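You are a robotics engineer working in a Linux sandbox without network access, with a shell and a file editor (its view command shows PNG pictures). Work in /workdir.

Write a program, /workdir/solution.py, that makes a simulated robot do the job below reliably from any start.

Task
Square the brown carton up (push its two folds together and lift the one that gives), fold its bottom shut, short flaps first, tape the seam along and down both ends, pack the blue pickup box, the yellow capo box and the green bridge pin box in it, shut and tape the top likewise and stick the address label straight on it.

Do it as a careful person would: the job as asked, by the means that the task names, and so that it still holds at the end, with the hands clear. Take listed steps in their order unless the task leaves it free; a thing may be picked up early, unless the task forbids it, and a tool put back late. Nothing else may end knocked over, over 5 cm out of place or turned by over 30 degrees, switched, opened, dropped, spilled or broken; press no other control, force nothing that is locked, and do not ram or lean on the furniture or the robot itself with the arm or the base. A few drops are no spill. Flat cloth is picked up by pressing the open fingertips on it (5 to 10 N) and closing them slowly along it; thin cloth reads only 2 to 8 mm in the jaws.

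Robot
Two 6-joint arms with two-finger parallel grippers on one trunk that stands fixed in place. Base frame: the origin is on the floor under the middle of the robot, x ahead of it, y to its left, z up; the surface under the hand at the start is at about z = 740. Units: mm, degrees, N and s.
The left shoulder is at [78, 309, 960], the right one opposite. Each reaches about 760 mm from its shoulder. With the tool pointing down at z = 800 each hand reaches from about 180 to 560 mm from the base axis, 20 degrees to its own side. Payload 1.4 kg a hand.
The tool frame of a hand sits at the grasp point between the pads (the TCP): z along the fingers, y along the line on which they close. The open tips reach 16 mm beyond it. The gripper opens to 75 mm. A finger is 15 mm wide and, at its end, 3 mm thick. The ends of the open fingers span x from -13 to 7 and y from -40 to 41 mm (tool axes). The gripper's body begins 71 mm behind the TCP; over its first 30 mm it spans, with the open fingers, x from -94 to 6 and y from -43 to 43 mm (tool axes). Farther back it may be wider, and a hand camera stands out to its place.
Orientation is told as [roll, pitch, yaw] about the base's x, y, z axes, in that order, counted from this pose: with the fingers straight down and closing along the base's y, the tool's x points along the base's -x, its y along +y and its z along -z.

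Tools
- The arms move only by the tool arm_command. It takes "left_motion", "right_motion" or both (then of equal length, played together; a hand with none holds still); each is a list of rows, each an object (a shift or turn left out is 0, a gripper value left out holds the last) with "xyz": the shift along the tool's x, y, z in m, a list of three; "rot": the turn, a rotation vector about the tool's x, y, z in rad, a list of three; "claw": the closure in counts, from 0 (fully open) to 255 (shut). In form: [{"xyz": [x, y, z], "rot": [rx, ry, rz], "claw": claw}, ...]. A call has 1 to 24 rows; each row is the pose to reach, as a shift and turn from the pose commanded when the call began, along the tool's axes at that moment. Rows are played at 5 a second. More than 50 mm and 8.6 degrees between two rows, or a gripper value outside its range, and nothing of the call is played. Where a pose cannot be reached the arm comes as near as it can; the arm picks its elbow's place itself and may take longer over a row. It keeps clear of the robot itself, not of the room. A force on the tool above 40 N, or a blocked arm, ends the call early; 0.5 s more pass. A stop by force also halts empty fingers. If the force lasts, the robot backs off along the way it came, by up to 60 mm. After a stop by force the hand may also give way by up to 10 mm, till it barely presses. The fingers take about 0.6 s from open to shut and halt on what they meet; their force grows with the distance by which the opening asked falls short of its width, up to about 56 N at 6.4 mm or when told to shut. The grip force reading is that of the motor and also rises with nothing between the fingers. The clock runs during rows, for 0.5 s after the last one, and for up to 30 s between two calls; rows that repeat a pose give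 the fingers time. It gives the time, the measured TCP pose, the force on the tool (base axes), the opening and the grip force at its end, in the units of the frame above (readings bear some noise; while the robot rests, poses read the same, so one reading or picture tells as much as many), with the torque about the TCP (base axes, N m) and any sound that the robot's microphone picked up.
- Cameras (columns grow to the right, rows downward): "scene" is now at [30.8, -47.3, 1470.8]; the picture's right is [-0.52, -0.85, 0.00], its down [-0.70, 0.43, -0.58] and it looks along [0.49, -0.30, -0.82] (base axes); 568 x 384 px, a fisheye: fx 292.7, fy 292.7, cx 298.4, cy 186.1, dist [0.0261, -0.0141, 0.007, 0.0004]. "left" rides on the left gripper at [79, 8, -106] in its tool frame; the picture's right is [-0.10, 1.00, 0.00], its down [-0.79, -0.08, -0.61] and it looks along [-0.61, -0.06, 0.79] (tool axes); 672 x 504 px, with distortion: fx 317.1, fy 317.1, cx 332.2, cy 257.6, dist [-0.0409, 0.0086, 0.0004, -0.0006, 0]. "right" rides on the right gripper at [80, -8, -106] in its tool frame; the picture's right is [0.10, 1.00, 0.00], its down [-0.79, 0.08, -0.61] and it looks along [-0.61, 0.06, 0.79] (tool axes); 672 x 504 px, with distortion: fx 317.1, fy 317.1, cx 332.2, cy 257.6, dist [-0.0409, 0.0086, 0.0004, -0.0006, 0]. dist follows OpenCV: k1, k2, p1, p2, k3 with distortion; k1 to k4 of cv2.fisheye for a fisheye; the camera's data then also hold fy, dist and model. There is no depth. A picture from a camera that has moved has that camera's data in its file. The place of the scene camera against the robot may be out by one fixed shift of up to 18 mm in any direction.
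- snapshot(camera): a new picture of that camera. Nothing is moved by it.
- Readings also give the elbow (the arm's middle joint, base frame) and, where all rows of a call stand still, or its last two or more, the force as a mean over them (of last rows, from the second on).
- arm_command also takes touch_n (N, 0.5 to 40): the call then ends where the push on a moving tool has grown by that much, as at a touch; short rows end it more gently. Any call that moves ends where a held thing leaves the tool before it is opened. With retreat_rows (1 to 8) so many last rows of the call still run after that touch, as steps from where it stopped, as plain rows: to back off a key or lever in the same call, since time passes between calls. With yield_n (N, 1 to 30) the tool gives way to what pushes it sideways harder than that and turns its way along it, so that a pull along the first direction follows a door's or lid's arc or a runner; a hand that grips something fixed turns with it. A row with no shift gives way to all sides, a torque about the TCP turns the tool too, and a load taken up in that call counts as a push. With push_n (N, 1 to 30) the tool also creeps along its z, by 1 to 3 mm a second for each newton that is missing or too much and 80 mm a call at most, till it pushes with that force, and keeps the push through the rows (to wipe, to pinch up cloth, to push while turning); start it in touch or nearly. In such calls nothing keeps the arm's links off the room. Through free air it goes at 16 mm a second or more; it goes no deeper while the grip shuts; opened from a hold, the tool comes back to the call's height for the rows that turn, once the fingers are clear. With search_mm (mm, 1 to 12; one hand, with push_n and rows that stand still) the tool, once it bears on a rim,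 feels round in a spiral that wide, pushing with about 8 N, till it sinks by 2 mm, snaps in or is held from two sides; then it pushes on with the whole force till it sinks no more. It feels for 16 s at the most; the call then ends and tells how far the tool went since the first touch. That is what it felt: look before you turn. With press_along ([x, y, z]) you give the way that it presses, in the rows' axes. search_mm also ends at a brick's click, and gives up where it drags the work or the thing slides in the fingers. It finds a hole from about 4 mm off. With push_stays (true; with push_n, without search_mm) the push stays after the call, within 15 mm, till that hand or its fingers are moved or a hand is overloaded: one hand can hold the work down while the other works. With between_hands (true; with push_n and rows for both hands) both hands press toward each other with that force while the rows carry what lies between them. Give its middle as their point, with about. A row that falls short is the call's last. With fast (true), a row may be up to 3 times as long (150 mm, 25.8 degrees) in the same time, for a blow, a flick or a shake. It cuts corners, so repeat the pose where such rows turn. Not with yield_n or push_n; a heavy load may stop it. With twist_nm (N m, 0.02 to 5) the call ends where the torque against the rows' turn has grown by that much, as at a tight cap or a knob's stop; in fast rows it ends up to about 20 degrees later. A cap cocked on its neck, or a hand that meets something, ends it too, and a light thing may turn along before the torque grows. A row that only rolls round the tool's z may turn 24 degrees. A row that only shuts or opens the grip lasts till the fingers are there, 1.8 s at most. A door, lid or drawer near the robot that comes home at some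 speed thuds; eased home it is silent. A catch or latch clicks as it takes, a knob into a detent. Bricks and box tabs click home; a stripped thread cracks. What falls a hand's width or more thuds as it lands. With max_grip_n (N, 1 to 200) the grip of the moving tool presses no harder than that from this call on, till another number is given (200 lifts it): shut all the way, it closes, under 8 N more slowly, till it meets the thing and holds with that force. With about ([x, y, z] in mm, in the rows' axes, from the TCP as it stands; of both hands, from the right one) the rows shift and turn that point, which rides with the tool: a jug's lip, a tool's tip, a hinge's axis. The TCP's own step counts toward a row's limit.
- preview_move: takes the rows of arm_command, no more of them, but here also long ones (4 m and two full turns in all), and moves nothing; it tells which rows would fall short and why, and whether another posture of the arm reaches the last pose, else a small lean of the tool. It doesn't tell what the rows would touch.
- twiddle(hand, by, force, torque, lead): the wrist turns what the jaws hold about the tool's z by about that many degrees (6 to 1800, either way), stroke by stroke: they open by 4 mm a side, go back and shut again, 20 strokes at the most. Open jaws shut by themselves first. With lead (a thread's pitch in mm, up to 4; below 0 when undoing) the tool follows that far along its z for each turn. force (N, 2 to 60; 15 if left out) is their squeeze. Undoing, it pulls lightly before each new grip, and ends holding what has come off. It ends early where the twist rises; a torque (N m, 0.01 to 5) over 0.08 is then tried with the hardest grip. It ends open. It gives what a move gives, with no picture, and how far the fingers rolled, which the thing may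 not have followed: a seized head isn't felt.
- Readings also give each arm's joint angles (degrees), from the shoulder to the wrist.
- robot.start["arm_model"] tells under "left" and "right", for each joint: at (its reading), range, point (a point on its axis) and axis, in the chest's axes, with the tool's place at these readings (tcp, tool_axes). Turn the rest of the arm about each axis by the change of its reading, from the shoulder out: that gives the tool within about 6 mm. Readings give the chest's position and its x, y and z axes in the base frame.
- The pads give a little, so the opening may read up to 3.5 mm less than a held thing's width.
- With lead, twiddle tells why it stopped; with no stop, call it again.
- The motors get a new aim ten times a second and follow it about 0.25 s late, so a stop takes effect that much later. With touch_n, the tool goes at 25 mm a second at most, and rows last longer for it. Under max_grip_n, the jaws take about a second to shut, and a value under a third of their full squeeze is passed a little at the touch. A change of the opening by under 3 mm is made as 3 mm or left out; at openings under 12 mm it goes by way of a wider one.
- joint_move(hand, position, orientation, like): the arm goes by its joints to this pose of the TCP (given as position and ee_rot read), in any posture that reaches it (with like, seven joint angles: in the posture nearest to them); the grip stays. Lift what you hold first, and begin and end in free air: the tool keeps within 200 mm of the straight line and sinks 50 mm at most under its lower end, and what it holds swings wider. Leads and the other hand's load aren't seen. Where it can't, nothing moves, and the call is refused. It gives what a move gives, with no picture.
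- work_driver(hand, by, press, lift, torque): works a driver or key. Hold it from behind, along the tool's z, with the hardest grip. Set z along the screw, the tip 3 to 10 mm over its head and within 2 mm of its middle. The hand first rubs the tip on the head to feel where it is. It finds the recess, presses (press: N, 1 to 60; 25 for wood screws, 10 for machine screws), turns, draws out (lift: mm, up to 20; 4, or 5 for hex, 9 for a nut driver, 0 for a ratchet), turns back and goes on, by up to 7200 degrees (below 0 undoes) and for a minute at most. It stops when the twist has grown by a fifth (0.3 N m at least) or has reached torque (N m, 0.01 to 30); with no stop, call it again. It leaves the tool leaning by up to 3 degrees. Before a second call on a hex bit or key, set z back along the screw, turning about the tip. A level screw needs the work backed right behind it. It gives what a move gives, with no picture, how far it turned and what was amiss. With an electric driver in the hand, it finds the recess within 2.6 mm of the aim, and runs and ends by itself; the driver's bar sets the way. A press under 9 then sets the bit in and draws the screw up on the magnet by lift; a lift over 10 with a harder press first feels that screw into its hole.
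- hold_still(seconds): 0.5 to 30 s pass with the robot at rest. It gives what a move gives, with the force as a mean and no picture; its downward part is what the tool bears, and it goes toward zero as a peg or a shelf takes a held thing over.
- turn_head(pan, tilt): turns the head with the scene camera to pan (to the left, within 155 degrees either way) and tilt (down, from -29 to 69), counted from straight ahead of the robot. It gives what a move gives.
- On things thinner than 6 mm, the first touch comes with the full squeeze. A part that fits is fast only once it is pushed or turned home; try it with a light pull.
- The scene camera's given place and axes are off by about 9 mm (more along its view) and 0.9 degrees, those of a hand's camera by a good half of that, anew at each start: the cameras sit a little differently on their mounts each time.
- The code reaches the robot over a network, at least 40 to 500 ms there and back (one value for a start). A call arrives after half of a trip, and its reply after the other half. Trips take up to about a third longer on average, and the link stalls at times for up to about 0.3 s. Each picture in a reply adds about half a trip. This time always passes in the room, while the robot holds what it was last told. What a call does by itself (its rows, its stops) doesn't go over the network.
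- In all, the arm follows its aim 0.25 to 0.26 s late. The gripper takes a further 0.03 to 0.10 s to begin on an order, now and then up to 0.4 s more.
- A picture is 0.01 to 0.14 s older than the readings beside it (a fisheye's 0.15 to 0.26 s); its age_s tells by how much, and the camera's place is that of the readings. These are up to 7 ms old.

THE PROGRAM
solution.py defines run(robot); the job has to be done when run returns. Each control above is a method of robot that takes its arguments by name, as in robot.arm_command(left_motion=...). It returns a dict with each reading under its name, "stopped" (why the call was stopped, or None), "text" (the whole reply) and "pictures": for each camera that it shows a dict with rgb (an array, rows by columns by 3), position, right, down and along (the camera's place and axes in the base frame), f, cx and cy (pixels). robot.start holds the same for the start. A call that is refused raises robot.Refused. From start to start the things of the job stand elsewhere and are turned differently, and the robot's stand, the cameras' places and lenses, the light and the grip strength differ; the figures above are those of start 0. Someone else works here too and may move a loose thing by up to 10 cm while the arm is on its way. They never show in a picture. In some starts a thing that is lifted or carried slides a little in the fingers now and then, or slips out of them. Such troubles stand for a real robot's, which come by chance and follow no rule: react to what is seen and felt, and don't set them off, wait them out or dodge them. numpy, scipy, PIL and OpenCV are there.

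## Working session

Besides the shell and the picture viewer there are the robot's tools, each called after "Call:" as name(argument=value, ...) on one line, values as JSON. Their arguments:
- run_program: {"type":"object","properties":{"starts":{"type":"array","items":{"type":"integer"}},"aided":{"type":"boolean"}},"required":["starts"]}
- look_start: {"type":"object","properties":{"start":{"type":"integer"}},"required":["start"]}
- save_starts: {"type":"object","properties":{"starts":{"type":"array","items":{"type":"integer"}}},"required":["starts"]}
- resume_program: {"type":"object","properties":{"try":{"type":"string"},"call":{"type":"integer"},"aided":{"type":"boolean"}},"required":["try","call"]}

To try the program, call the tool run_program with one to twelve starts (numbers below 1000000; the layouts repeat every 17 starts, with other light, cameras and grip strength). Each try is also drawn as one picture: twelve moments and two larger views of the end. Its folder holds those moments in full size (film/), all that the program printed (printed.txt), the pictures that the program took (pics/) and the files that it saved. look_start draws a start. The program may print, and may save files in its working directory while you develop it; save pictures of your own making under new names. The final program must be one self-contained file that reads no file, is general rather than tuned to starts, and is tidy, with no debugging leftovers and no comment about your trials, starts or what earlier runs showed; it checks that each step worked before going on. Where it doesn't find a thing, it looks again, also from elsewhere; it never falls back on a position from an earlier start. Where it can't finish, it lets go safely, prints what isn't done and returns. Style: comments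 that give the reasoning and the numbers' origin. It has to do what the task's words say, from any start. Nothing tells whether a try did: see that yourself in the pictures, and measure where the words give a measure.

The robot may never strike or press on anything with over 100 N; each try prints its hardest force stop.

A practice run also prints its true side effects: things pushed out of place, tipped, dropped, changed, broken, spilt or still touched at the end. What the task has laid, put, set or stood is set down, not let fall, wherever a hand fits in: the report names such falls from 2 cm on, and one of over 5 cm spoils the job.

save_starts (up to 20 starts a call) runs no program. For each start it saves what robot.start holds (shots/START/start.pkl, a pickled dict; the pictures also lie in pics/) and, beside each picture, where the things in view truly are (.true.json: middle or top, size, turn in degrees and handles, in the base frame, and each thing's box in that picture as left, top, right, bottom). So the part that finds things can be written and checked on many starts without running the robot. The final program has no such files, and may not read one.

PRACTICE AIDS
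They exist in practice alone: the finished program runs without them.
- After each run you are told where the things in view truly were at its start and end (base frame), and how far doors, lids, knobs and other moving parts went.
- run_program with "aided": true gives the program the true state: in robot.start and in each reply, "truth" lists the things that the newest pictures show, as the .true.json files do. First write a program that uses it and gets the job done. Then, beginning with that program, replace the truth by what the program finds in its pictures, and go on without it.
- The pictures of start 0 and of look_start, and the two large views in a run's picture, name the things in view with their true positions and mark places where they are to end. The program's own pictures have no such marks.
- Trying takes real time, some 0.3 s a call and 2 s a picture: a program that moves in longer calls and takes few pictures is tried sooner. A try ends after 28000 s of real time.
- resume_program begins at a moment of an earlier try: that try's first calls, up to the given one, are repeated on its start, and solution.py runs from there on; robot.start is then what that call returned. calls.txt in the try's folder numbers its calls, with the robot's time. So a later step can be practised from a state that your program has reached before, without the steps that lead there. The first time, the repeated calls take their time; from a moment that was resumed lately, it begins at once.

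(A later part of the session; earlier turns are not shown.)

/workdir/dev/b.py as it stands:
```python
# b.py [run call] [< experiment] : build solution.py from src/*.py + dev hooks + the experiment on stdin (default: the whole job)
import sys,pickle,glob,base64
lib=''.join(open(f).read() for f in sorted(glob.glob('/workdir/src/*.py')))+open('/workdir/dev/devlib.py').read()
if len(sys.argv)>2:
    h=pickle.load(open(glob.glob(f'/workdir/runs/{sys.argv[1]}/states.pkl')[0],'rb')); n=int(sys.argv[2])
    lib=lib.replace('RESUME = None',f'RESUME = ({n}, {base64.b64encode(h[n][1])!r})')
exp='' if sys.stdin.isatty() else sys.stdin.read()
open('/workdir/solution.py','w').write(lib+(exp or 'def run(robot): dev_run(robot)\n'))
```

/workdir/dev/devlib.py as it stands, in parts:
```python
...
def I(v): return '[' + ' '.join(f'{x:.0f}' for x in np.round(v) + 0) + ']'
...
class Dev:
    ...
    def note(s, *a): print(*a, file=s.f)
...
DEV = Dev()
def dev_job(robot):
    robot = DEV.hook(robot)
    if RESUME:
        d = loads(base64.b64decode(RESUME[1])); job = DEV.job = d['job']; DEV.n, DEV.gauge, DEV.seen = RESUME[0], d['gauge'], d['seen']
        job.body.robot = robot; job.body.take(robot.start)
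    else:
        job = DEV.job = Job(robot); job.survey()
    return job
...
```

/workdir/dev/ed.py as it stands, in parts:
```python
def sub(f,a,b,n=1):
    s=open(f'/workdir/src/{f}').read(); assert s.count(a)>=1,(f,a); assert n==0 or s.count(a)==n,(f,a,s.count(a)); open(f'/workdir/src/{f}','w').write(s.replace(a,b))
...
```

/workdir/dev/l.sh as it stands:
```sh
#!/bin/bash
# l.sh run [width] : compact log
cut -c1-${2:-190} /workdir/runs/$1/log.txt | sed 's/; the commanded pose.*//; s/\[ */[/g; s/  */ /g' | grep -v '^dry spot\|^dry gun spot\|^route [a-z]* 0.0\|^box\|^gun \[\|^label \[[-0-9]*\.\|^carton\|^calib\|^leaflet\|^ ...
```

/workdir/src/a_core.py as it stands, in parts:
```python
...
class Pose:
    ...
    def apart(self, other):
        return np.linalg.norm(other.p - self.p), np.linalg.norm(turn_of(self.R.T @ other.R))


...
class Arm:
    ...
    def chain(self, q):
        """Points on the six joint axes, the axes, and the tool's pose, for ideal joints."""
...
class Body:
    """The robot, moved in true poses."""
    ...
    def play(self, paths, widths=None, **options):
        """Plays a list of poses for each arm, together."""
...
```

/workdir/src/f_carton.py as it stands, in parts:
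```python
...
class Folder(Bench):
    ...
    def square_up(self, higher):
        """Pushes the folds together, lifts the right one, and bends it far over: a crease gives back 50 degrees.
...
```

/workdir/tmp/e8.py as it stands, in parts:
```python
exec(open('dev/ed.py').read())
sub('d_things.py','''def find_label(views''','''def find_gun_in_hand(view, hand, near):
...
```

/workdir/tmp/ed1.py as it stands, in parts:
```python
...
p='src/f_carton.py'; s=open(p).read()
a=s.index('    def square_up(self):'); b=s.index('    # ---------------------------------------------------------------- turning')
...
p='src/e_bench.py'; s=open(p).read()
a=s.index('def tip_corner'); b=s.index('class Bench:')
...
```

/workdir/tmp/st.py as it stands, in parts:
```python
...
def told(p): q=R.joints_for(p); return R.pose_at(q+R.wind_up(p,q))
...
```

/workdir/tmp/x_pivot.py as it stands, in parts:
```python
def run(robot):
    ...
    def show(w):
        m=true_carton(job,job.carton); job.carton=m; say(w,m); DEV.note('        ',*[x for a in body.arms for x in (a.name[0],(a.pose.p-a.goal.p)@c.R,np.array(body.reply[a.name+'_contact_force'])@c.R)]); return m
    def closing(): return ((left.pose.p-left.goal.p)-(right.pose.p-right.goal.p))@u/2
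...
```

View /workdir/tmp/m.png

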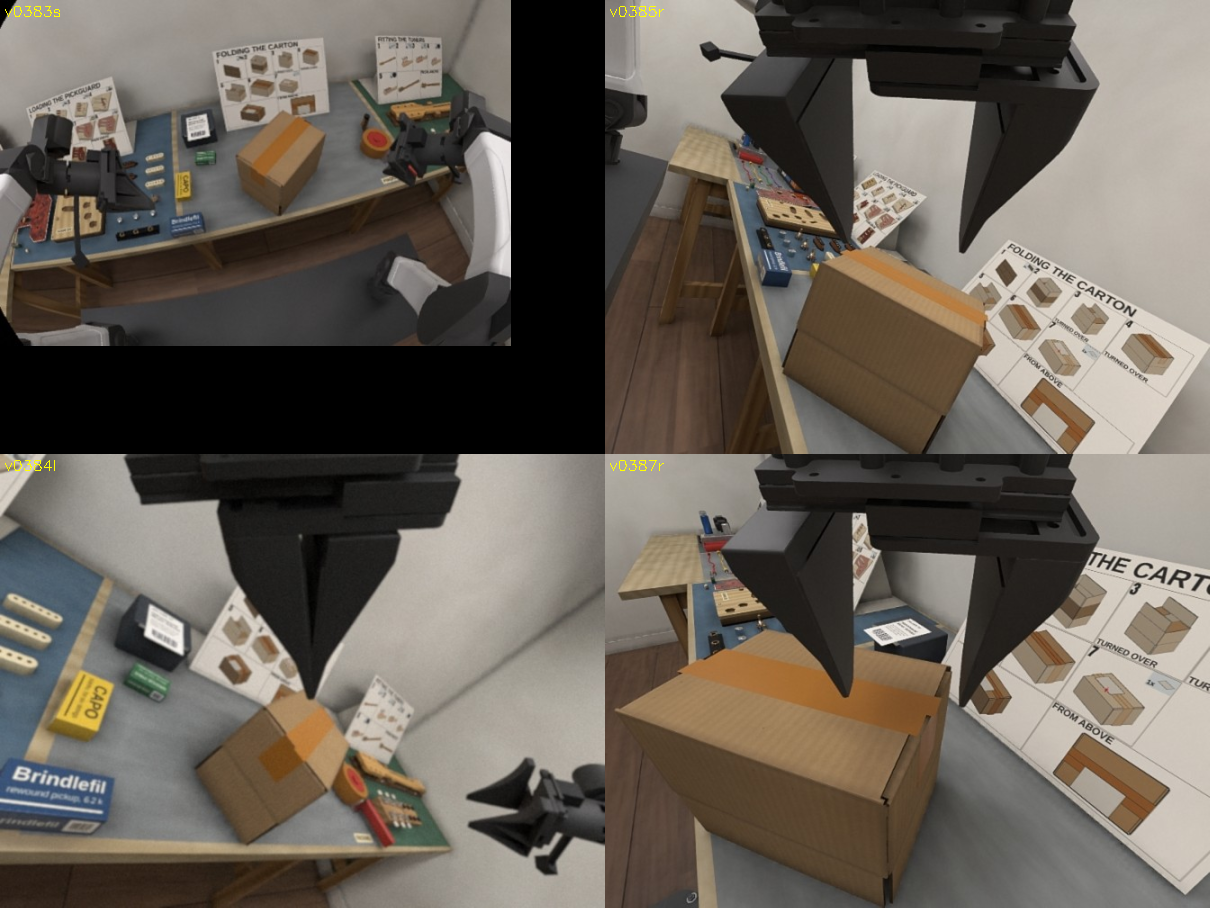

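```bash
cd /workdir; cat src/f_carton.py
```

```text
# ------------------------------------------------------ work on the carton

# Where the carton stands for each kind of work: the ys and yaws for Bench.spot. Elsewhere a wrist comes
# to its limit, or an arm too near the other one.
FOR_SHORT_FLAPS = (-180, -165, -130), (-88, -88, -86)
FOR_LONG_FLAPS = (-260, -240, -210), (-90, -88, -84)
FOR_PACKING = (-225, -225, -215), (-82, -82, -82)
FOR_TAPE = (-320, -230, -180), (-77, -60, -55)
SLANTS = (22, 15, 8, 0, -8)


def pinching(arm, flap, end, slant, along, depth, back=0):
    """The pose at which a hand holds a long flap: coming from its own side, slanted to the flap's edge."""
    inward, u = -end * flap.R[:, 1], flap.R[:, 0] * arm.side * np.sign(flap.R[1, 0])
    return Pose(flap.p - (along + 10 * back) * u + (depth - FLAP / 2 - back * (depth + 22)) * inward,
                axes(cosd(slant) * u + sind(slant) * inward, cosd(slant) * inward - sind(slant) * u))


def by_corner(arm, carton, side, angle, force, back, slant):
    """The pose at which a hand holds an upper long flap by its corner, and presses down 64 mm inside the wall."""
    end, wall = carton.upper_end, carton.wall(side)
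    pose = pinching(arm, carton.flap(side, end, angle), end, slant, LONG / 2 - 14 + 42 * back, 12)
    return pose.pushing(-force * Z, pose.p + (64 - (pose.p - wall.p) @ wall.R[:, 2]) * wall.R[:, 2])


def off_place(carton, goal):
    """How far the carton is from the goal, in mm; a degree counts as three."""
    return max(np.linalg.norm((carton.middle - goal.middle)[:2]), 3 * abs(yaw_of(carton.R) - yaw_of(goal.R)))


class Folder(Bench):
    """The steps that square, turn and fold the carton."""

    @property
    def weight(self):
        """Of the carton with what is in it (N)."""
        return 1.0 + 1.3 * len(self.packed)

    def square_up(self, higher):
        """Pushes the folds together, lifts the right one, and bends it far over: a crease gives back 50 degrees.

        The flat carton lies 2 degrees off dead centre, which leaves the push a lever of 3 mm. Half a millimetre
        of that is lost for each one by which a finger misses the hinge in the middle of a fold's thickness.
        So both hands lean, and poke the hinges with one corner of a fingertip, while the fingers' heel on the
        table sets its height. As the right fold opens, its layers make a notch in which that corner stays.
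        """
        body, left, right = self.body, self.left, self.right
        level = rot_z(yaw_of(self.carton.R))
        u, flat = level[:, 0], self.carton.square < 4.5
        start, deeper = (2, 0) if flat else (min(self.carton.square, 80), 7)    # once open, it yields to any push

        def at(angle):
            """The carton on its way up; it is pushed to the right to make room for the left hand."""
            return Carton(np.r_[self.carton.p[:2], TABLE + CARD] + np.interp(angle, (88, 92), (0, 85)) * u, level, angle)

        def jaws(roll, R):
            """The opening of the right jaws that brings the upper fingertip to the height of the hinge."""
            return flat * ((CARD + WIDE * sind(2) + higher) / (sind(roll) * R[2, 2]) - 6)

        def hold(angle, force, y, roll, R):
            out, up = (np.interp(angle, (70, 88), span) for span in ((0, 4), (0, 25)))
            spot = at(angle).at(-LONG / 2 - out, y, up)
            down = np.interp(angle, (55, 70), (7, 0)) * (force > 0)     # planted on the table, it stands firm
            return poking(spot, u, R @ rpy(-np.interp(angle, (88, 92), (roll, 57)), 0, 0)).pushing(force * u - down * Z, spot)

        def lead(angle, force, y, roll, R):
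            spot = at(angle).at(LONG / 2 + WIDE * cosd(angle) + deeper, y, WIDE * sind(angle) - deeper)
            along = unit(at(angle).at(-LONG / 2, y) - spot) - np.interp(angle, (100, 150), (0, 1)) * Z
            down = np.interp(angle, (2, 4, 20, 50), (2.5, 0, 0, 2)) * (force > 0)
            tilt = rpy(np.interp(angle, (20, 60), (roll if flat else 18, 3)), 0, 0)
            spot = spot - force * u     # between them, the links give a millimetre for each newton
            return poking(spot, -u, R @ tilt, jaws(roll, R)).pushing(force * unit(along) - down * Z, spot)

        near, best = {a: self.around(at(a)) for a in (2, 46, 88, 92, 135)}, {}
        for arm, pose, stages in ((left, hold, ((46, 20, 88), (92, 6, 92))), (right, lead, ((46, 8, 46), (88, 5, 88), (92, 5, 92), (135, 8, 135)))):
            shape, options = self.shape(arm, 9 * (arm is right)), []
            # Yawed outward and pitched forward, a fingertip leads with its near corner, which is the lower one.
            for y, roll, pitch, yaw in itertools.product((best[left][0],) if best else (0, -25, 25, -42, 42),
                                                         (28, 33, 38, 43), (0, 8, 16, 24), (8, 18, 28, 38)):
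                way = (y, roll, level @ rot_z(90 - arm.side * yaw) @ rot_y(-pitch))
                stations = [(pose(start, 0, *way).shifted(8 * arm.side * u + 25 * Z), near[2]), (pose(start, 20, *way), near[2])]
                stations += [(pose(angle, force, *way), near[state]) for angle, force, state in stages]
                options.append((abs(y) / 300 + pitch / 100 + yaw / 150 + abs(roll - 40) / 50, shape, stations, way))
            best[arm] = best_of(options, f"push the {arm.name} fold")

        def both(angle, force):
            return {left: hold(angle, force, *best[left]), right: lead(angle, force, *best[right])}

        def beside(up):
            return {arm: pose.shifted((5 + deeper) * arm.side * u + up * Z) for arm, pose in both(start, 0).items()}

        def push(*steps):
            """Goes through (angle, force) steps, each but the first with the number of rows that it takes.

            Tells by how much the hands have come nearer to each other than they were meant to.
            """
            rows = [both(*row) for a, b in zip(steps, steps[1:]) for row in np.linspace(a[:2], b[:2], b[2] + 1)[1:]]
            body.play({arm: [row[arm] for row in rows] for arm in body.arms})
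            ahead = sum((arm.goal.p - arm.pose.p) @ u * arm.side for arm in body.arms)
            DEV.note('   ', steps[-1], 'ahead', round(ahead, 1), *[I(arm.pose.p - arm.goal.p) for arm in body.arms], right.width)  #dev
            if ahead > 35:
                raise Trouble("a finger has slipped off its fold")
            return ahead

        self.approach(lambda: beside(25), {left: 0, right: jaws(*best[right][1:])})
        self.expected = at(92).folded(85)
        body.move(beside(4), speed=30)
        body.settle(left, right, within=2)
        body.move({left: beside(-2)[left].pushing(-5 * Z), right: beside(-2)[right].pushing(-2 * Z * flat)}, speed=15)
        DEV.note('    landed', *[(arm.pose.p - arm.goal.p - 2 * Z).round(1) for arm in body.arms], right.width)  #dev
        if flat:
            most = min(22, *(10 * MOST_LEAD / arm.lead(pose) for arm, pose in both(2, 10).items()))     # what the softer arm can give
            push((2, 1), (2, 9, 6), (2, 9, 2))
            shut = push((2, 9), (4, 10, 3), (11, 11, 5), (11, 11, 1))
            DEV.opening(self, push, most)  #dev
            push((11, 11), (13, most, 6), (14, most, 4), (22, 14, 4))
            if push((22, 14), (36, 10, 5), (36, 10, 2)) < shut - 8:     # open so far, it is 16 mm shorter
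                push((36, 10), (4, 8, 10), (2, 0, 4))
                raise Trouble("the carton does not open")
            push((36, 10), (54, 6, 6), (88, 3, 12), (88, 3, 2))
        else:
            push((start, 1), (start, np.interp(start, (10, 50), (11, 5)), 5), (max(start, 54), 5, 14), (88, 3, 12), (88, 3, 2))
        body.settle(left, within=6)     # on the table, the fingertip would jam as it pushes on
        DEV.peek(self, 88)  #dev
        push((88, 3), (92, 3, 9), (120, 4, 10), (133, 4, 7), (133, 5, 3))
        DEV.peek(self, 137)  #dev
        push((133, 5), (129, 3, 4), (92, 0, 10))
        body.move({left: left.goal.shifted(-25 * u + 15 * Z), right: right.goal.shifted(40 * u + 10 * Z)}, speed=60)

    # ---------------------------------------------------------------- turning

    def slide(self, goal):
        """Moves the carton over the table between the fingertips, low down, where they don't skew it."""
        body, sense = self.body, np.sign(turn_of(goal.R @ self.carton.R.T)[2])
        way = self.carton.way_to(goal, 12)
        near = [(carton, self.around(carton)) for carton in way[::2]]

        def press(arm, carton, gap, lean, aside, follow, spin):
            wall = carton.wall(arm.name)
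            spot = wall.at(z=-CARD / 2) + wall.R[:, :2] @ (-np.round(wall.R[2, :2]) * (wall.half[:2] - 32))
            spot = spot + 32 * sense * arm.side * np.cross(Z, carton.R[:, 0])       # off the middle, to turn it
            u = rot_z(aside) @ (follow * carton.R[:, 0] + (1 - follow) * way[6].R[:, 0])
            return touching(spot, wall.R[:, 2], leaning(-arm.side * u, lean, np.cross(u, Z)) @ rot_z(spin)).shifted(-gap * wall.R[:, 2])

        hows = {}
        for arm in body.arms:
            shape = self.shape(arm, 0)
            hows[arm] = best_of([(abs(how[0] - 32) / 60 + abs(how[1]) / 100 + (1 - how[2]) / 10 + abs(how[3]) / 200, shape,
                                  [(press(arm, carton, 0, *how), around) for carton, around in near] +
                                  [(press(arm, carton, 15, *how), around) for carton, around in (near[0], near[-1])], how)
                                 for how in itertools.product((26, 32, 40, 50, 62), (0, 15, -15, 30, -30, -45), (1, 0.5, 0), (0, 45, -45))],
                                "slide the carton")
        self.approach(lambda: {arm: press(arm, self.carton, 15, *how) for arm, how in hows.items()}, dict.fromkeys(hows, 0))
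        self.expected = goal = self.carton.set_down(goal.middle, goal.R)
        way = self.carton.way_to(goal, 8 + int(off_place(self.carton, goal) / 12))
        body.move({arm: press(arm, way[0], -5, *how) for arm, how in hows.items()}, speed=30)
        body.play({arm: [press(arm, carton, -5, *how).pushing(1.5 * self.weight * carton.wall(arm.name).R[:, 2])
                         for carton in way[:1] * 2 + way + way[-1:]] for arm, how in hows.items()})
        body.move({arm: press(arm, goal, 15, *how) for arm, how in hows.items()}, speed=40)

    def stand_up(self, may_slide):
        """Takes the lying carton by the upper flap of its bottom, and rolls it over onto its top flaps.

        The flap's crease would not bear the carton, so its far edge stays on the table all the way. Where
        the hand can't get at the flap, the carton is only slid to a better place.
        """
        body, arm, key = self.body, self.left, ("back", -1)
        goal = self.spot(self.carton.placed(0, 0, 0, BOTTOM_UP), *FOR_SHORT_FLAPS)
        bends = np.interp(range(25), (0, 16, 24), (25, 25, 0))      # the hand leads by what the crease gives

        def grasp(carton, bend, back, slant, along):
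            flap, u = carton.flap(*key, -bend), carton.R[:, 0]
            inward = flap.R[:, 1]
            return Pose(flap.p + along * u + (18 - FLAP / 2 - 40 * back) * inward - back * 10 * u,
                        axes(cosd(slant) * u + sind(slant) * inward, inward))

        def entry(carton, back, *how):
            return Pose(grasp(carton, -carton.flaps[key], back, *how).p, grasp(carton, bends[0], back, *how).R)

        options, shape, things = [], self.shape(arm, 30), self.things()
        places = [self.carton.placed(goal.middle[0] + dx, goal.middle[1] + dy, yaw)
                  for dx in (-25, 0, 25) for dy in (-20, 15) for yaw in (-108, -98, -88)] if may_slide else []
        for first in [self.carton] + places:
            way = first.way_to(goal, 6)
            near = [self.around(carton, [key]) for carton in way]
            cost = off_place(first, self.carton) / 2000 + 0.3 * (first is not self.carton)
            cost += np.linalg.norm((first.middle - goal.middle)[:2]) / 400
            cost += max(0, 10 - min(room_between(carton.blocks(), things) for carton in way)) / 8
            for how in itertools.product((22, 30, 40, 50), (0, -20, -40)):
                stations = [(entry(first, back, *how), near[0]) for back in (1, 0)] + [(grasp(goal, 0, 1, *how), near[-1])]
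                stations += [(grasp(carton, bend, 0, *how), around) for carton, bend, around in zip(way, bends[::4], near)]
                options.append((cost + abs(how[1] + 20) / 150 + abs(how[0] - 30) / 60, shape, stations, (first, *how)))
        while True:
            first, *how = best_of(options, "stand the carton up")
            if first is self.carton:
                break
            try:
                return self.slide(first)
            except Unreachable:
                options = [option for option in options if option[-1][0] is not first]
        self.approach(lambda: {arm: entry(self.carton, 1, *how)}, {arm: 40})
        body.move({arm: entry(self.carton, 0, *how)}, speed=50)
        body.move({arm: grasp(self.carton, bends[0], 0, *how)}, speed=30, widths={arm: 0})
        self.seize(arm, "flap", 1.2, 6)
        self.expected = goal = self.carton.set_down(goal.middle, goal.R)
        body.play({arm: [grasp(carton, bend, 0, *how).pushing(0.6 * Z) for carton, bend in zip(self.carton.way_to(goal, 24), bends)]})
        body.move({arm: [grasp(goal, 0, 0, *how)] * 3})
        body.grip({arm: 24})
        body.move({arm: grasp(goal, 0, 1, *how)}, speed=60)

    def tip_over(self, toward):
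        """Turns the carton a quarter about its length, on the shortest way toward the given roll.

        The fingertips squeeze its ends 6 cm off its middle of mass, on the side that is to come up, so it
        swings round by its own weight as they lift it.
        """
        body, force = self.body, 5.0
        roll = self.carton.roll + (90 if (toward - self.carton.roll) % 360 == 90 else -90)
        goal = self.spot(self.carton.placed(0, 0, 0, toward), *(FOR_PACKING if self.taped else FOR_SHORT_FLAPS))
        yaw = yaw_of(goal.R) if roll % 180 else (yaw_of(goal.R) + yaw_of(self.carton.R)) / 2
        goal = self.carton.placed(*goal.middle[:2], yaw, roll)
        pivot = goal.R[2, 1:] * [48, 60] - self.carton.R[2, 1:] * [14, 8]
        near = [(carton, self.around(carton)) for carton in self.carton.way_to(goal, 3)]

        def press(arm, carton, gap, lean, aside, spin):
            inward = -arm.side * carton.R[:, 0]
            spot = carton.middle + carton.R @ [arm.side * (LONG / 2 + CARD), *pivot]
            R = leaning(rot_z(aside) @ inward, lean, np.cross(carton.R[:, 0], Z)) @ rot_z(spin)
            return touching(spot, inward, R).shifted(-gap * inward)

        hows = {}
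        for arm in body.arms:
            shape = self.shape(arm, 0)
            hows[arm] = best_of([(abs(how[0] - 45) / 60 + abs(abs(how[1]) - 15) / 100 + abs(how[2]) / 300, shape,
                                  [(press(arm, carton, 0, *how), around) for carton, around in near] +
                                  [(press(arm, carton, 15, *how), around) for carton, around in (near[0], near[-1])], how)
                                 for how in itertools.product((32, 40, 50, 60), (0, 15, -15, 30, -30, -40, -50), (0, 30, -30))],
                                "turn the carton")
        self.approach(lambda: {arm: press(arm, self.carton, 15, *how) for arm, how in hows.items()}, dict.fromkeys(hows, 0))
        self.expected, first = goal, self.carton
        steps = [(first, 0, newtons) for newtons in np.linspace(0, force, 5)]
        steps += [(carton, lift, force) for carton, lift in zip(first.way_to(goal, 24), np.interp(range(25), (0, 8, 18, 24), (0, 8, 8, 0)))]
        steps += [(goal, -3, newtons) for newtons in np.linspace(force, 0, 6)]
        body.move({arm: press(arm, first, -2, *how) for arm, how in hows.items()}, speed=30)
        body.play({arm: [press(arm, carton, -2, *how).shifted(lift * Z).pushing(-newtons * arm.side * carton.R[:, 0] + 0.06 * lift * Z)
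                         for carton, lift, newtons in steps] for arm, how in hows.items()})
        body.move({arm: press(arm, goal, 15, *how) for arm, how in hows.items()}, speed=40)

    # ---------------------------------------------------------------- folding

    def drag(self, arm, grasp, goal):
        """Moves the carton to the goal by a flap. grasp gives the hand's pose for any place of the carton."""
        goal = self.carton.set_down(goal.middle, goal.R)
        if off_place(self.carton, goal) > 12:
            self.expected = goal
            lift = self.weight / 3 * Z      # lightened, it drags less on the soft arm
            self.body.move({arm: [grasp(carton).pushing(lift) for carton in self.carton.way_to(goal, 4)] + [grasp(goal)]}, speed=40, spin=15)
            self.body.settle(arm, within=4)
            self.carton = goal

    def fold_short(self, arm):
        """Folds the short flap on this arm's side, while the other hand holds the near long flap.

        As long as the carton is a mere tube, a push anywhere but right beside the held wall would shear it.
        """
        body, other, end, held = self.body, self.other(arm), self.carton.upper_end, self.carton.near_side
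        key, shape, holder = (held, end), self.shape(arm, 0), self.shape(other, 30)
        goal = self.spot(self.carton, *FOR_SHORT_FLAPS)
        later = self.spot_for_long_flaps(self.carton) if arm is self.left else goal

        def grasp(carton, hold, back=0):
            return pinching(other, carton.flap(*key), end, *hold, 18, back)

        def bent(carton, angle):
            return carton.folded(np.interp(angle, (0, 25), (carton.square, 89)), held).bent({(arm.name, end): angle})

        def on_flap(carton, angle, force, lean, pitch, spin):
            inward, near = -arm.side * carton.R[:, 0], -carton.wall(held).R[:, 2]
            flap, late = bent(carton, angle).flap(arm.name, end), np.interp(angle, (55, 100), (0, 1))
            lean = np.interp(angle, (100, 135), (lean, min(0.7 * lean, 25)))
            R = axes(np.tan(np.radians([lean, pitch])) @ [inward, -near] - Z, near) @ rot_z(-late * spin * arm.side)
            beside = max((35 if self.taped else 11) + np.tan(np.radians(pitch)) * (FLAP + 4 - 62 * cosd(angle)),
                         np.interp(angle + 12 * arm.side, (45, 100, 120, 150), (0, 90, 90, 65)))
            spot = flap.at(x=np.sign(flap.R[:, 0] @ near) * (WIDE / 2 - beside), y=end * (62 - FLAP / 2), z=-CARD / 2)
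            return touching(spot, flap.R[:, 2], R).pushing(force * flap.R[:, 2], spot)

        def pushes(carton, holds):
            """The options for the pushing hand, with each of these (cost, hold) of the other one."""
            angles = (-18, 15, 45, 70, 90, 115, 135, 147)
            ways = {how: [on_flap(carton, a, 5 * (a > 0), *how) for a in angles]
                    for how in itertools.product((5, 15, 25, 35, 44), (0, 4, 8, 12, 18, 24), (90, 70, 110))}
            for cost, hold in holds:
                near = [self.around(bent(carton, max(a, 0)), other=(self.shape(other, 3), grasp(carton, hold))) for a in angles]
                for how, way in ways.items():
                    yield cost + abs(how[0] - 15) / 80 + how[1] / 30 + abs(how[2] - 90) / 200, shape, list(zip(way, near)), (hold, how)

        def push(poses):
            body.play({arm: poses, other: [holding.pushing(-pose.force * [1, 1, 0], pose.p) for pose in poses]})
            DEV.watched(self, 'push', arm)  #dev

        places, holds = [(carton, self.around(carton, [key])) for carton in (self.carton, goal, later)], []
        for hold in itertools.product((22, 30, 38, 45, 55, 65, 72, 80, 90), (50, 70, 88, 97)):
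            found = ease(holder, [(grasp(carton, hold, back), around) for carton, around in places for back in (0, 1)], 0)
            if found > 0:
                holds.append((0.6 * (1 - found) + abs(hold[0] - 45) / 100 + abs((70 if arm is self.right else 88) - hold[1]) / 60, hold))
        hold, _ = best_of(pushes(goal, sorted(holds)[:5]), "fold a short flap")
        self.approach(lambda: {other: grasp(self.carton, hold, 1)}, {other: 34})
        body.move({other: grasp(self.carton, hold)}, speed=60)
        self.seize(other, "flap", 1.2, 6)
        self.drag(other, lambda carton: grasp(carton, hold), goal)
        holding, start = other.goal, self.carton.flaps[arm.name, end]
        _, how = best_of(pushes(self.carton, [(0, hold)]), "fold a short flap", -1)
        self.approach(lambda: {arm: on_flap(self.carton, start - 18, 0, *how)}, {arm: 0})
        carton, self.expected = self.carton, bent(self.carton, 85)
        push([on_flap(carton, a, np.interp(a - start, (0, 35), (1, 5.5)), *how) for a in np.arange(start - 14, 86, 4.5)])
        # The flap's corners catch on the rim unless the carton is square within 3 degrees. So the finger
        # lets up, which frees it of its friction, and rocks the carton through square as it comes down again.
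        squaring = -unit(arm.side * carton.R[:, 2] + (1 if held == "front" else -1) * carton.R[:, 0])
        for bias in (0, 2, -2, 3):
            push([on_flap(carton, a, np.interp(a, (60, 85), (0.5, 4)), *how) for a in (80, 70, 62, 62, 70, 80, 88)])
            push([on_flap(carton, a, 4, *how).pushing((bias + n) * squaring)
                  for a, n in zip(range(91, 120, 3), (1, 2, 2, 0, -2, -2, 0, 2, 1, 0))])
            DEV.note('      depth', round(arm.pose.p[2] - on_flap(carton, 90, 0, *how).p[2]))  #dev
            if arm.pose.p[2] < on_flap(carton, 106, 0, *how).p[2]:
                push([on_flap(carton, a, 5, *how) for a in (*range(120, 150, 5), 148, 148)])
                break
        push([on_flap(carton, a, np.interp(a, (80, 145), (0, 4)), *how) for a in (135, 120, 110, 100, 90, 80, 70)[bias != 0:]])
        body.move({arm: arm.goal.shifted(30 * Z)})
        self.carton = self.expected
        if arm is self.left:
            self.travel({arm: lookout(arm)}, exact=False)
            self.drag(other, lambda carton: grasp(carton, hold), later)
        body.grip({other: 30})
        body.move({other: grasp(self.carton, hold, 1)}, speed=60)

    def crease(self, side):
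        """Squeezes a folded short flap against its wall, so that it stays down by itself.

        A crease keeps about half of its greatest bend. The jaws stand astride the wall, so the carton
        feels no push.
        """
        body, arm, end = self.body, self.right, self.carton.upper_end
        key = (side, end)

        def astride(depth, gap, width, lean, across):
            wall = self.carton.wall(side)
            far, hinge = wall.R[:, 0] * np.sign(wall.R[0, 0]), self.carton.flap(*key, 0).at(y=-end * FLAP / 2)
            return tip_at(hinge + across * far - depth * Z + (width / 2 - CARD / 2 - gap) * wall.R[:, 2], leaning(far, lean, -far))

        shape, around = self.shape(arm, 52), self.around(without=[key])
        how = best_of([(how[0] / 100 + abs(how[1]) / 200, shape,
                        [(astride(depth, 5, 52, *how), around) for depth in (-50, 30)] + [(astride(30, 0, 10, *how), around)], how)
                       for how in itertools.product((0, 8, 16, 24), range(-30, 31, 10))], "crease a flap")
        self.approach(lambda: {arm: astride(-50, 6, 52, *how)}, {arm: 52})
        self.expected = self.carton.bent({key: 92})
        body.move({arm: [astride(depth, 6, 52, *how).pushing(-force * Z) for depth, force in ((-25, 0), (0, 7), (15, 7), (30, 6))]}, speed=35)
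        DEV.watched(self, 'astride', arm)  #dev
        if arm.pose.p[2] > arm.goal.p[2] + 20:
            raise Trouble("the fingers don't get down astride the wall")
        for width, force in ((36, 4), (14, 3)):
            body.move({arm: astride(30, 0, width, *how).pushing(-force * Z)}, speed=20, widths={arm: width})
        body.move({arm: astride(30, 6, 52, *how).pushing(-2 * Z)}, speed=40, widths={arm: 52})
        body.move({arm: astride(-40, 6, 52, *how)}, speed=60)

    def spot_for_long_flaps(self, carton, without=()):
        shape, bare = self.shape(self.left, 30), Obstacles([])

        def hardship(carton):
            return 1 - min(max(ease(shape, [(by_corner(self.left, carton, side, *step, slant), bare)
                                            for step in ((88, 8, 0), (52, 0, 1), (0, 0, 1))], -1) for slant in SLANTS)
                           for side in ("front", "back"))
        return self.spot(carton, *FOR_LONG_FLAPS, hardship, without)

    def fold_long(self, side, goal):
        """Takes a long flap by its left corner, rolls it down, and drags the carton by it to the goal.

        The crease yields at 0.5 N m, which would tip the carton over. Pressed down with 8 N, 6 cm
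        inside the wall, the carton stands firm, and the table takes all of the load.
        """
        body, arm, end = self.body, self.left, self.carton.upper_end
        key = (side, end)

        def grasp(carton, *how):
            return by_corner(arm, carton, side, *how)

        shape, before, after = self.shape(arm, 30), self.around(without=[key]), self.around(goal, [key])
        slant = best_of([(abs(slant - 22) / 120, shape,
                          [(grasp(self.carton, *step, slant), before) for step in ((None, 0, 1), (None, 0, 0), (35, 8, 0), (55, 8, 0))] +
                          [(grasp(self.carton, 88, 8, 0, slant), Obstacles([]))] + [(grasp(goal, 50, 0, back, slant), after) for back in (0, 1)],
                          slant) for slant in SLANTS], "hold a long flap")
        self.approach(lambda: {arm: grasp(self.carton, None, 0, 1, slant)}, {arm: 34})
        body.move({arm: grasp(self.carton, None, 0, 0, slant)}, speed=50)
        self.seize(arm, "flap", 1.2, 6)
        first = self.carton.flaps[key]
        self.carton = self.carton.bent({key: 48})
        body.play({arm: [grasp(self.carton, a, min(8, 1 + (a - first) / 4), 0, slant) for a in (*np.arange(first + 5, 87, 5), 88, 88, 88)]})
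        DEV.watched(self, 'rolled', arm)  #dev
        body.play({arm: [grasp(self.carton, a, max(0, a - 54) / 4, 0, slant) for a in (*range(80, 54, -5), 52, 52)]})
        if side == self.carton.near_side:
            self.drag(arm, lambda carton: grasp(carton, 52, 0, 0, slant), goal)
        body.grip({arm: 30})
        body.move({arm: grasp(self.carton, 50, 0, 1, slant)}, speed=60)
```

```bash
cd /workdir; dev/l.sh 099_start26 200 | sed -n '1,32p'; grep "^\(7[5-9]\|8[0-2]\) " runs/099_start26/trace.txt;  dev/l.sh 099_start24 200 | sed -n '1,20p'; grep "^\(7[7-9]\|8[0-4]\) " runs/099_start24/trace.txt
```

```text
survey dz 0.8 front 138.0 border 155.0 leaflet [568 -213 873] gun [539 -609 770] label [541 79 815] ['blue pickup box', 'yellow capo box', 'green bridge pin box']
gauge [0.2 -0.2 0.5] -0.12 res [0.2 0.9 1.8]
 48 watch [297 -273 748] y-91 r0 sq3 | err [0 -1 1] [0 0 1] sq1 
== 48 move the gun for the bottom #1 (283 s)
 51 gun gun err [-2 -2 2]
seize gun 21.8 54.0
 68 watch [296 -273 748] y-91 r0 sq2 | err [0 -1 2] [0 0 1] sq0 
== 68 square the carton up #1 (308 s)
 75 close [297 -272 749] y-91 r0 sq2 | err [0 -1 2] [0 0 1] sq0 
 landed [-2.2 3.5 -1.1] [1.2 0.6 0.2] 9.6
81 STOP stopped in row 3 (right hand): the force on the tool passed its limit at 40 N (the readings are from after the
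81 TROUBLE stopped in row 3 (right hand): the force on the tool passed its limit at 40 N (the readings are from after the stop)
 100 watch [297 -265 748] y-91 r0 sq3 | err [-1 -2 2] [0 0 0] sq1 
== 100 square the carton up #2 (344 s)
 107 close [294 -264 749] y-91 r0 sq3 | err [-5 -1 3] [0 0 0] sq1 
 landed [-2.7 2.4 -1.4] [1.1 -2. 2.5] 9.0
116 STOP stopped in row 3 (right hand): the force on the tool passed its limit at 40 N (the readings are from after the
116 TROUBLE stopped in row 3 (right hand): the force on the tool passed its limit at 40 N (the readings are from after the stop)
 135 watch [297 -265 748] y-91 r0 sq3 | err [-1 -2 2] [0 0 0] sq1 
== 135 square the carton up #3 (384 s)
 142 close [295 -264 750] y-91 r0 sq3 | err [-4 -1 3] [0 0 0] sq1 
 landed [1.2 0.9 -1.4] [-0.5 -0.1 -1. ] 8.4
 (2, 9, 2) ahead 1.1 [1 4 0] [-3 5 -1] 8.1
 (11, 11, 1) ahead 0.5 [4 1 0] [0 1 -1] 7.8
 (22, 14, 4) ahead 1.2 [5 0 1] [3 1 3] 7.5
 (36, 10, 2) ahead 3.5 [5 0 0] [4 4 3] 7.8
 (88, 3, 2) ahead -1.5 [-2 3 -8] [0 2 0] 8.4
 (133, 5, 3) ahead -11.7 [-1 3 -8] [-2 -9 7] 8.1
 (92, 0, 10) ahead 5.9 [-1 -4 1] [-3 2 -1] 8.7
 165 watch [289 -289 818] y-93 r0 sq87 | err [0 0 0] [0 0 0] sq0 
== 165 stand the carton up #1 (432 s)
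choose slide the carton -1.48 [40, 30, 0, 45] station 8/9 room 58 q[33 53 78 12 66 17] gap -12 to 7 [568 -213 873] by [-82 33 -82 14]
76 l tip [307 -79 767] err [0 0 -1] 0d want [0 0 0] F [0 0 1] w0 lag4 | r tip [296 -472 769] err [-1 -1 -2] 0d want [0 0 0] F [0 1 0] w10 lag4 |
77 l tip [307 -79 767] err [0 0 -2] 0d want [0 0 0] F [0 1 1] w0 lag4 | r tip [296 -472 769] err [-1 -1 -2] 0d want [0 0 0] F [0 0 0] w10 lag4 |
78 l tip [307 -79 767] err [0 1 -1] 0d want [0 0 0] F [0 0 0] w0 lag5 | r tip [296 -472 769] err [0 1 0] 0d want [0 0 0] F [0 0 0] w10 lag8 |
79 l tip [307 -79 746] err [-1 2 0] 0d want [0 0 0] F [0 -1 0] w0 lag6 | r tip [296 -472 748] err [1 1 0] 0d want [0 0 0] F [0 -1 1] w10 lag6 |
80 l tip [307 -79 740] err [-2 4 1] 1d want [0 0 -5] F [0 -2 -6] w0 lag33 | r tip [296 -472 742] err [1 1 2] 0d want [0 0 -2] F [0 0 -2] w10 lag10 |
81 l tip [307 -84 742] err [-4 6 2] 1d want [0 -9 -7] F [1 -13 -11] w0 lag20 | r tip [296 -458 744] err [-1 -8 1] 0d want [0 9 -3] F [2 12 -9] w10 lag58 |
82 l tip [303 -79 743] err [0 0 0] 0d want [0 0 0] F [0 0 0] w0 lag0 |
survey dz -3.8 front 353.0 border 160.0 leaflet [821 -259 877] gun [696 -598 769] label [725 51 813] ['blue pickup box', 'yellow capo box', 'green bridge pin box']
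gauge [-1.8 1.6 -0. ] -0.37 res [0.3 0.4 2.7]
 48 watch [528 -249 746] y-90 r0 sq1 | err [-2 0 0] [0 0 0] sq-1 
== 48 move the gun for the bottom #1 (276 s)
 51 gun gun err [1 0 1]
seize gun 21.8 51.9
 64 watch [527 -249 746] y-90 r0 sq1 | err [-2 -1 0] [0 0 0] sq-1 
== 64 square the carton up #1 (297 s)
choose push the right fold 0.1 [0, 28] station 1/6 room 51 q[-24 49 92 13 65 4] gap -3 to 10 [512 -539 771] by [-36 -38 -62 0]
 71 close [528 -250 746] y-90 r0 sq1 | err [-2 -2 0] [0 0 0] sq-1 
83 STOP stopped in row 2 (right hand): the force on the tool passed its limit at 40 N (the readings are from after the
83 TROUBLE stopped in row 2 (right hand): the force on the tool passed its limit at 40 N (the readings are from after the stop)
 102 watch [530 -240 746] y-90 r0 sq1 | err [-1 0 -1] [0 0 0] sq-1 
== 102 square the carton up #2 (338 s)
 109 close [528 -239 748] y-89 r0 sq1 | err [-3 0 1] [0 0 0] sq-1 
 landed [0.3 2. -0.5] [-2.4 0.3 -1. ] 15.8
 (2, 9, 2) ahead 4.3 [-3 2 1] [-4 6 -1] 15.4
 (11, 11, 1) ahead 2.7 [-1 0 1] [-5 3 -6] 14.8
 (22, 14, 4) ahead 2.9 [-2 -1 1] [-2 2 -2] 14.8
 (36, 10, 2) ahead 5.7 [-1 0 1] [1 6 2] 15.1
77 l tip [535 -56 745] err [0 -1 2] 0d want [0 0 0] F [0 0 0] w0 lag5 | r tip [531 -452 751] err [2 2 8] 1d want [0 0 0] F [0 0 -2] w15 lag16 |
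78 r tip [531 -452 751] err [2 2 8] 1d want [0 0 0] F [0 0 -2] w14 lag16 |
79 r tip [531 -452 751] err [4 1 7] 1d want [0 0 0] F [1 0 -2] w14 lag20 |
80 r tip [531 -452 751] err [4 1 5] 1d want [0 0 0] F [0 0 -1] w14 lag30 |
81 r tip [531 -452 751] err [5 1 5] 1d want [0 0 0] F [0 0 -1] w14 lag36 |
82 r tip [531 -452 751] err [3 3 3] 1d want [0 0 0] F [-1 0 -1] w14 lag42 |
83 l tip [535 -56 739] err [-1 0 4] 1d want [0 0 -5] F [1 -1 -5] w0 lag42 | r tip [531 -452 745] err [4 4 1] 1d want [0 0 -2] F [-1 -1 -2] w15 lag49 |
84 l tip [534 -56 743] err [0 0 0] 0d want [0 0 0] F [0 0 0] w0 lag0 |
```

```bash
cd /workdir; cat > /tmp/e.py <<'E'
exec(open('dev/ed.py').read())
sub('dev/devlib.py',"""w{a.width:.0f} lag{a.told.apart(a.chain(a.q)[2])[0]:.0f} |\"""","""read {I(r[a.name + '_contact_force'])} w{a.width:.0f} lag{a.told.apart(a.chain(a.q)[2])[0]:.0f} |\"""")
E
python3 /tmp/e.py; cat dev/ed.py
cat > tmp/exp.py <<'E'
def run(robot):
    job = dev_job(robot); body = job.body; play = body.play
    def slow(paths, widths=None, **o):
        if len(paths) == 2 and any(p.force[:2].any() for p in paths[job.right]) and DEV.n < 100:
            for i in range(len(paths[job.right])):
                play({a: p[i:i + 1] for a, p in paths.items()}, widths, **o); DEV.note(DEV.n, I(job.right.q), I(body.reply['right_contact_force']), body.reply['right_wrist_torque'], I(body.reply['left_contact_force']))
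            raise SystemExit
        play(paths, widths, **o)
    body.play = slow
    try: job.square_up(0)
    except SystemExit: pass
    except Trouble as t: DEV.note(t, body.reply['text'])
E
python3 dev/b.py 099_start26 68 < tmp/exp.py
```

```text
def sub(f,a,b,n=1):
    s=open(f'/workdir/src/{f}').read(); assert s.count(a)>=1,(f,a); assert n==0 or s.count(a)==n,(f,a,s.count(a)); open(f'/workdir/src/{f}','w').write(s.replace(a,b))
def between(f,a,b,new):
    s=open(f'/workdir/src/{f}').read(); assert s.count(a)==1,(f,a,s.count(a)); i=s.index(a); j=s.index(b,i) if b else len(s); open(f'/workdir/src/{f}','w').write(s[:i]+new+s[j:])Traceback (most recent call last):
  File "/tmp/e.py", line 2, in <module>
    sub('dev/devlib.py',"""w{a.width:.0f} lag{a.told.apart(a.chain(a.q)[2])[0]:.0f} |\"""","""read {I(r[a.name + '_contact_force'])} w{a.width:.0f} lag{a.told.apart(a.chain(a.q)[2])[0]:.0f} |\"""")
    ~~~^^^^^^^^^^^^^^^^^^^^^^^^^^^^^^^^^^^^^^^^^^^^^^^^^^^^^^^^^^^^^^^^^^^^^^^^^^^^^^^^^^^^^^^^^^^^^^^^^^^^^^^^^^^^^^^^^^^^^^^^^^^^^^^^^^^^^^^^^^^^^^^^^^^^^^^^^^^^^^^^^^^^^^^^^^^^^^^^^^^^^^^^^^^^^^
  File "<string>", line 2, in sub
FileNotFoundError: [Errno 2] No such file or directory: '/workdir/src/dev/devlib.py'
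```

Call:
resume_program(try="099_start26", call=68, aided=true)

```text
start 26: the program crashed; ended at 164 s after 5 calls; force stops 0; side effects: none; picture: runs/100_start26/film.png
truly, at the start (base frame, mm): brown carton middle [299.0, -197.0, 742.0], turned -92.0 degrees; blue pickup box middle [211.0, -10.0, 758.0], turned 137.0 degrees; brown carton inside top [254.0, -196.0, 818.0], turned -92.0 degrees; yellow capo box middle [297.0, 115.0, 754.0], turned -56.0 degrees; green bridge pin box middle [393.0, 60.0, 753.0], turned -94.0 degrees; address label middle [541.0, 80.0, 815.0], turned -86.0 degrees; new potentiometer middle [313.0, 231.0, 758.0], turned -90.0 degrees; cream coil cover middle [372.0, 230.0, 749.0], turned -90.0 degrees; chrome dome knob middle [260.0, 240.0, 749.0], turned -90.0 degrees; cream coil cover middle [430.0, 230.0, 749.0], turned -90.0 degrees; brown carton back wall middle [294.0, -347.0, 751.0], turned to 178.0 degrees (shut 90.0, open 0.0); brown carton left wall middle [300.0, -162.0, 748.0], turned to 2.0 degrees (shut 90.0, open 0.0); brown carton back bottom flap middle [206.0, -344.0, 751.0], turned to 0.0 degrees (shut 90.0, open 0.0); brown carton back top flap middle [383.0, -349.0, 751.0], turned to 0.0 degrees (shut 90.0, open 0.0); brown carton front bottom flap middle [210.0, -194.0, 742.0], turned to 0.0 degrees (shut 90.0, open 0.0); brown carton front top flap middle [388.0, -199.0, 742.0], turned to 0.0 degrees (shut 90.0, open 0.0)
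truly, at the end (base frame, mm): brown carton middle [299.0, -197.0, 742.0], turned -92.0 degrees; blue pickup box middle [211.0, -10.0, 758.0], turned 137.0 degrees; brown carton inside top [254.0, -196.0, 818.0], turned -92.0 degrees; yellow capo box middle [297.0, 115.0, 754.0], turned -56.0 degrees; green bridge pin box middle [393.0, 60.0, 753.0], turned -94.0 degrees; address label middle [541.0, 80.0, 815.0], turned -86.0 degrees; brown carton left wall middle [300.0, -162.0, 748.0], turned to 2.0 degrees (shut 90.0, open 0.0); brown carton right wall middle [293.0, -382.0, 744.0], turned to 2.0 degrees (shut 90.0, open 0.0); brown carton left top flap middle [385.0, -164.0, 748.0], turned to 0.0 degrees (shut 90.0, open 0.0); brown carton left bottom flap middle [215.0, -159.0, 748.0], turned to 0.0 degrees (shut 90.0, open 0.0); brown carton right top flap middle [378.0, -384.0, 744.0], turned to -0.0 degrees (shut 90.0, open 0.0); brown carton right bottom flap middle [209.0, -379.0, 744.0], turned to -0.0 degrees (shut 90.0, open 0.0); brown carton back wall middle [294.0, -347.0, 751.0], turned to 178.0 degrees (shut 90.0, open 0.0); red tape gun middle [397.0, -578.0, 769.0], turned 15.0 degrees; brown carton front top flap middle [388.0, -199.0, 742.0], turned to 0.0 degrees (shut 90.0, open 0.0); brown carton front bottom flap middle [210.0, -194.0, 742.0], turned to 0.0 degrees (shut 90.0, open 0.0)
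truly, parts that move: brown carton back wall turns from 90 (shut) to 0 (open) degrees: 178 at the start, 178 to 178 on the way, 178 at the end; brown carton left wall turns from 90 (shut) to 0 (open) degrees: 2 at the start, 2 to 2 on the way, 2 at the end; brown carton back bottom flap turns from 90 (shut) to 0 (open) degrees: 0 at the start, 0 to 0 on the way, 0 at the end; brown carton back top flap turns from 90 (shut) to 0 (open) degrees: 0 at the start, 0 to 0 on the way, 0 at the end; brown carton front bottom flap turns from 90 (shut) to 0 (open) degrees: 0 at the start, 0 to 0 on the way, 0 at the end; brown carton front top flap turns from 90 (shut) to 0 (open) degrees: 0 at the start, 0 to 0 on the way, 0 at the end; brown carton left top flap turns from 90 (shut) to 0 (open) degrees: 0 at the start, 0 to 0 on the way, 0 at the end; brown carton left bottom flap turns from 90 (shut) to 0 (open) degrees: 0 at the start, 0 to 0 on the way, 0 at the end
Traceback (most recent call last):
  File "solution.py", line 2911, in run
    try: job.square_up(0)
         ~~~~~~~~~~~~~^^^
  File "solution.py", line 1715, in square_up
    self.approach(lambda: beside(25), {left: 0, right: jaws(*best[right][1:])})
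    ~~~~~~~~~~~~~^^^^^^^^^^^^^^^^^^^^^^^^^^^^^^^^^^^^^^^^^^^^^^^^^^^^^^^^^^^^^^
  File "solution.py", line 1483, in approach
    (recheck or self.recheck_carton)(self.glance(*poses()))
                                     ~~~~~~~~~~~^^^^^^^^^^
  File "solution.py", line 1499, in glance
    return [self.body.look(name) for name in ("scene", *(arm.name for arm in arms))]
            ~~~~~~~~~~~~~~^^^^^^
  File "solution.py", line 375, in look
    DEV.looked(self, camera, picture)  #dev
    ~~~~~~~~~~^^^^^^^^^^^^^^^^^^^^^^^
  File "solution.py", line 2782, in looked
    pickle.dump(dict(n=s.n, cam=cam, pic=d, truth=r.get('truth'), state=s.pack(s.job)), open(f'q{s.n:04d}.pkl', 'wb'))
                                                                        ~~~~~~^^^^^^^
  File "solution.py", line 2771, in pack
    try: return dumps(dict(job=job, gauge=s.gauge, seen=s.seen))
                ~~~~~^^^^^^^^^^^^^^^^^^^^^^^^^^^^^^^^^^^^^^^^^^^
  File "solution.py", line 2849, in dumps
    f = io.BytesIO(); P(f).dump(o); return f.getvalue()
                      ~~~~~~~~~^^^
AttributeError: Can't get local object 'run.<locals>.slow'
```

```bash
cd /workdir; cat > /tmp/e.py <<'E'
exec(open('dev/ed.py').read())
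sub('../dev/devlib.py',"""w{a.width:.0f} lag{a.told""","""read {I(r[a.name + '_contact_force'])} w{a.width:.0f} lag{a.told""")
E
python3 /tmp/e.py
cat > tmp/exp.py <<'E'
def run(robot):
    job = dev_job(robot); play = Body.play
    def slow(body, paths, widths=None, **o):
        if len(paths) == 2 and any(p.force[:2].any() for p in paths[job.right]) and DEV.n < 100:
            for i in range(len(paths[job.right])):
                play(body, {a: p[i:i + 1] for a, p in paths.items()}, widths, **o); DEV.note(DEV.n, I(job.right.q), I(body.reply['right_contact_force']), body.reply['right_wrist_torque'], I(body.reply['left_contact_force']))
            raise SystemExit
        play(body, paths, widths, **o)
    Body.play = slow
    try: job.square_up(0)
    except SystemExit: pass
    except Trouble as t: DEV.note(t, job.body.reply['text'])
E
python3 dev/b.py 099_start26 68 < tmp/exp.py
```

```text
(no output)
```

Call:
resume_program(try="099_start26", call=68, aided=true)

```text
start 26: the program ran to its end; ended at 184 s after 24 calls; force stops 0; side effects: order carton is still touched; order carton right is still touched; order carton back is still touched; picture: runs/101_start26/film.png
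truly, at the start (base frame, mm): brown carton middle [299.0, -197.0, 742.0], turned -92.0 degrees; blue pickup box middle [211.0, -10.0, 758.0], turned 137.0 degrees; brown carton inside top [254.0, -196.0, 818.0], turned -92.0 degrees; yellow capo box middle [297.0, 115.0, 754.0], turned -56.0 degrees; green bridge pin box middle [393.0, 60.0, 753.0], turned -94.0 degrees; address label middle [541.0, 80.0, 815.0], turned -86.0 degrees; new potentiometer middle [313.0, 231.0, 758.0], turned -90.0 degrees; cream coil cover middle [372.0, 230.0, 749.0], turned -90.0 degrees; chrome dome knob middle [260.0, 240.0, 749.0], turned -90.0 degrees; cream coil cover middle [430.0, 230.0, 749.0], turned -90.0 degrees; brown carton back wall middle [294.0, -347.0, 751.0], turned to 178.0 degrees (shut 90.0, open 0.0); brown carton left wall middle [300.0, -162.0, 748.0], turned to 2.0 degrees (shut 90.0, open 0.0); brown carton back bottom flap middle [206.0, -344.0, 751.0], turned to 0.0 degrees (shut 90.0, open 0.0); brown carton back top flap middle [383.0, -349.0, 751.0], turned to 0.0 degrees (shut 90.0, open 0.0); brown carton front bottom flap middle [210.0, -194.0, 742.0], turned to 0.0 degrees (shut 90.0, open 0.0); brown carton front top flap middle [388.0, -199.0, 742.0], turned to 0.0 degrees (shut 90.0, open 0.0)
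truly, at the end (base frame, mm): brown carton middle [299.0, -188.0, 742.0], turned -92.0 degrees; blue pickup box middle [211.0, -10.0, 758.0], turned 137.0 degrees; brown carton inside top [255.0, -186.0, 819.0], turned -92.0 degrees; yellow capo box middle [297.0, 115.0, 754.0], turned -56.0 degrees; green bridge pin box middle [393.0, 60.0, 753.0], turned -94.0 degrees; address label middle [541.0, 80.0, 815.0], turned -86.0 degrees; brown carton left wall middle [301.0, -153.0, 749.0], turned to 2.0 degrees (shut 90.0, open 0.0); brown carton right wall middle [292.0, -373.0, 744.0], turned to 2.0 degrees (shut 90.0, open 0.0); brown carton left top flap middle [386.0, -156.0, 749.0], turned to 0.0 degrees (shut 90.0, open 0.0); brown carton left bottom flap middle [216.0, -149.0, 749.0], turned to 0.0 degrees (shut 90.0, open 0.0); brown carton back wall middle [293.0, -337.0, 751.0], turned to 178.0 degrees (shut 90.0, open 0.0); brown carton right bottom flap middle [207.0, -369.0, 744.0], turned to -0.0 degrees (shut 90.0, open 0.0); brown carton front top flap middle [388.0, -191.0, 742.0], turned to 0.0 degrees (shut 90.0, open 0.0); brown carton front bottom flap middle [211.0, -184.0, 742.0], turned to 0.0 degrees (shut 90.0, open 0.0); brown carton back top flap middle [382.0, -341.0, 751.0], turned to 0.0 degrees (shut 90.0, open 0.0); brown carton back bottom flap middle [205.0, -334.0, 751.0], turned to 0.0 degrees (shut 90.0, open 0.0)
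truly, parts that move: brown carton back wall turns from 90 (shut) to 0 (open) degrees: 178 at the start, 178 to 178 on the way, 178 at the end; brown carton left wall turns from 90 (shut) to 0 (open) degrees: 2 at the start, 2 to 2 on the way, 2 at the end; brown carton back bottom flap turns from 90 (shut) to 0 (open) degrees: 0 at the start, 0 to 0 on the way, 0 at the end; brown carton back top flap turns from 90 (shut) to 0 (open) degrees: 0 at the start, 0 to 0 on the way, 0 at the end; brown carton front bottom flap turns from 90 (shut) to 0 (open) degrees: 0 at the start, 0 to 0 on the way, 0 at the end; brown carton front top flap turns from 90 (shut) to 0 (open) degrees: 0 at the start, 0 to 0 on the way, 0 at the end; brown carton left top flap turns from 90 (shut) to 0 (open) degrees: 0 at the start, 0 to 0 on the way, 0 at the end; brown carton left bottom flap turns from 90 (shut) to 0 (open) degrees: 0 at the start, 0 to 0 on the way, 0 at the end
```

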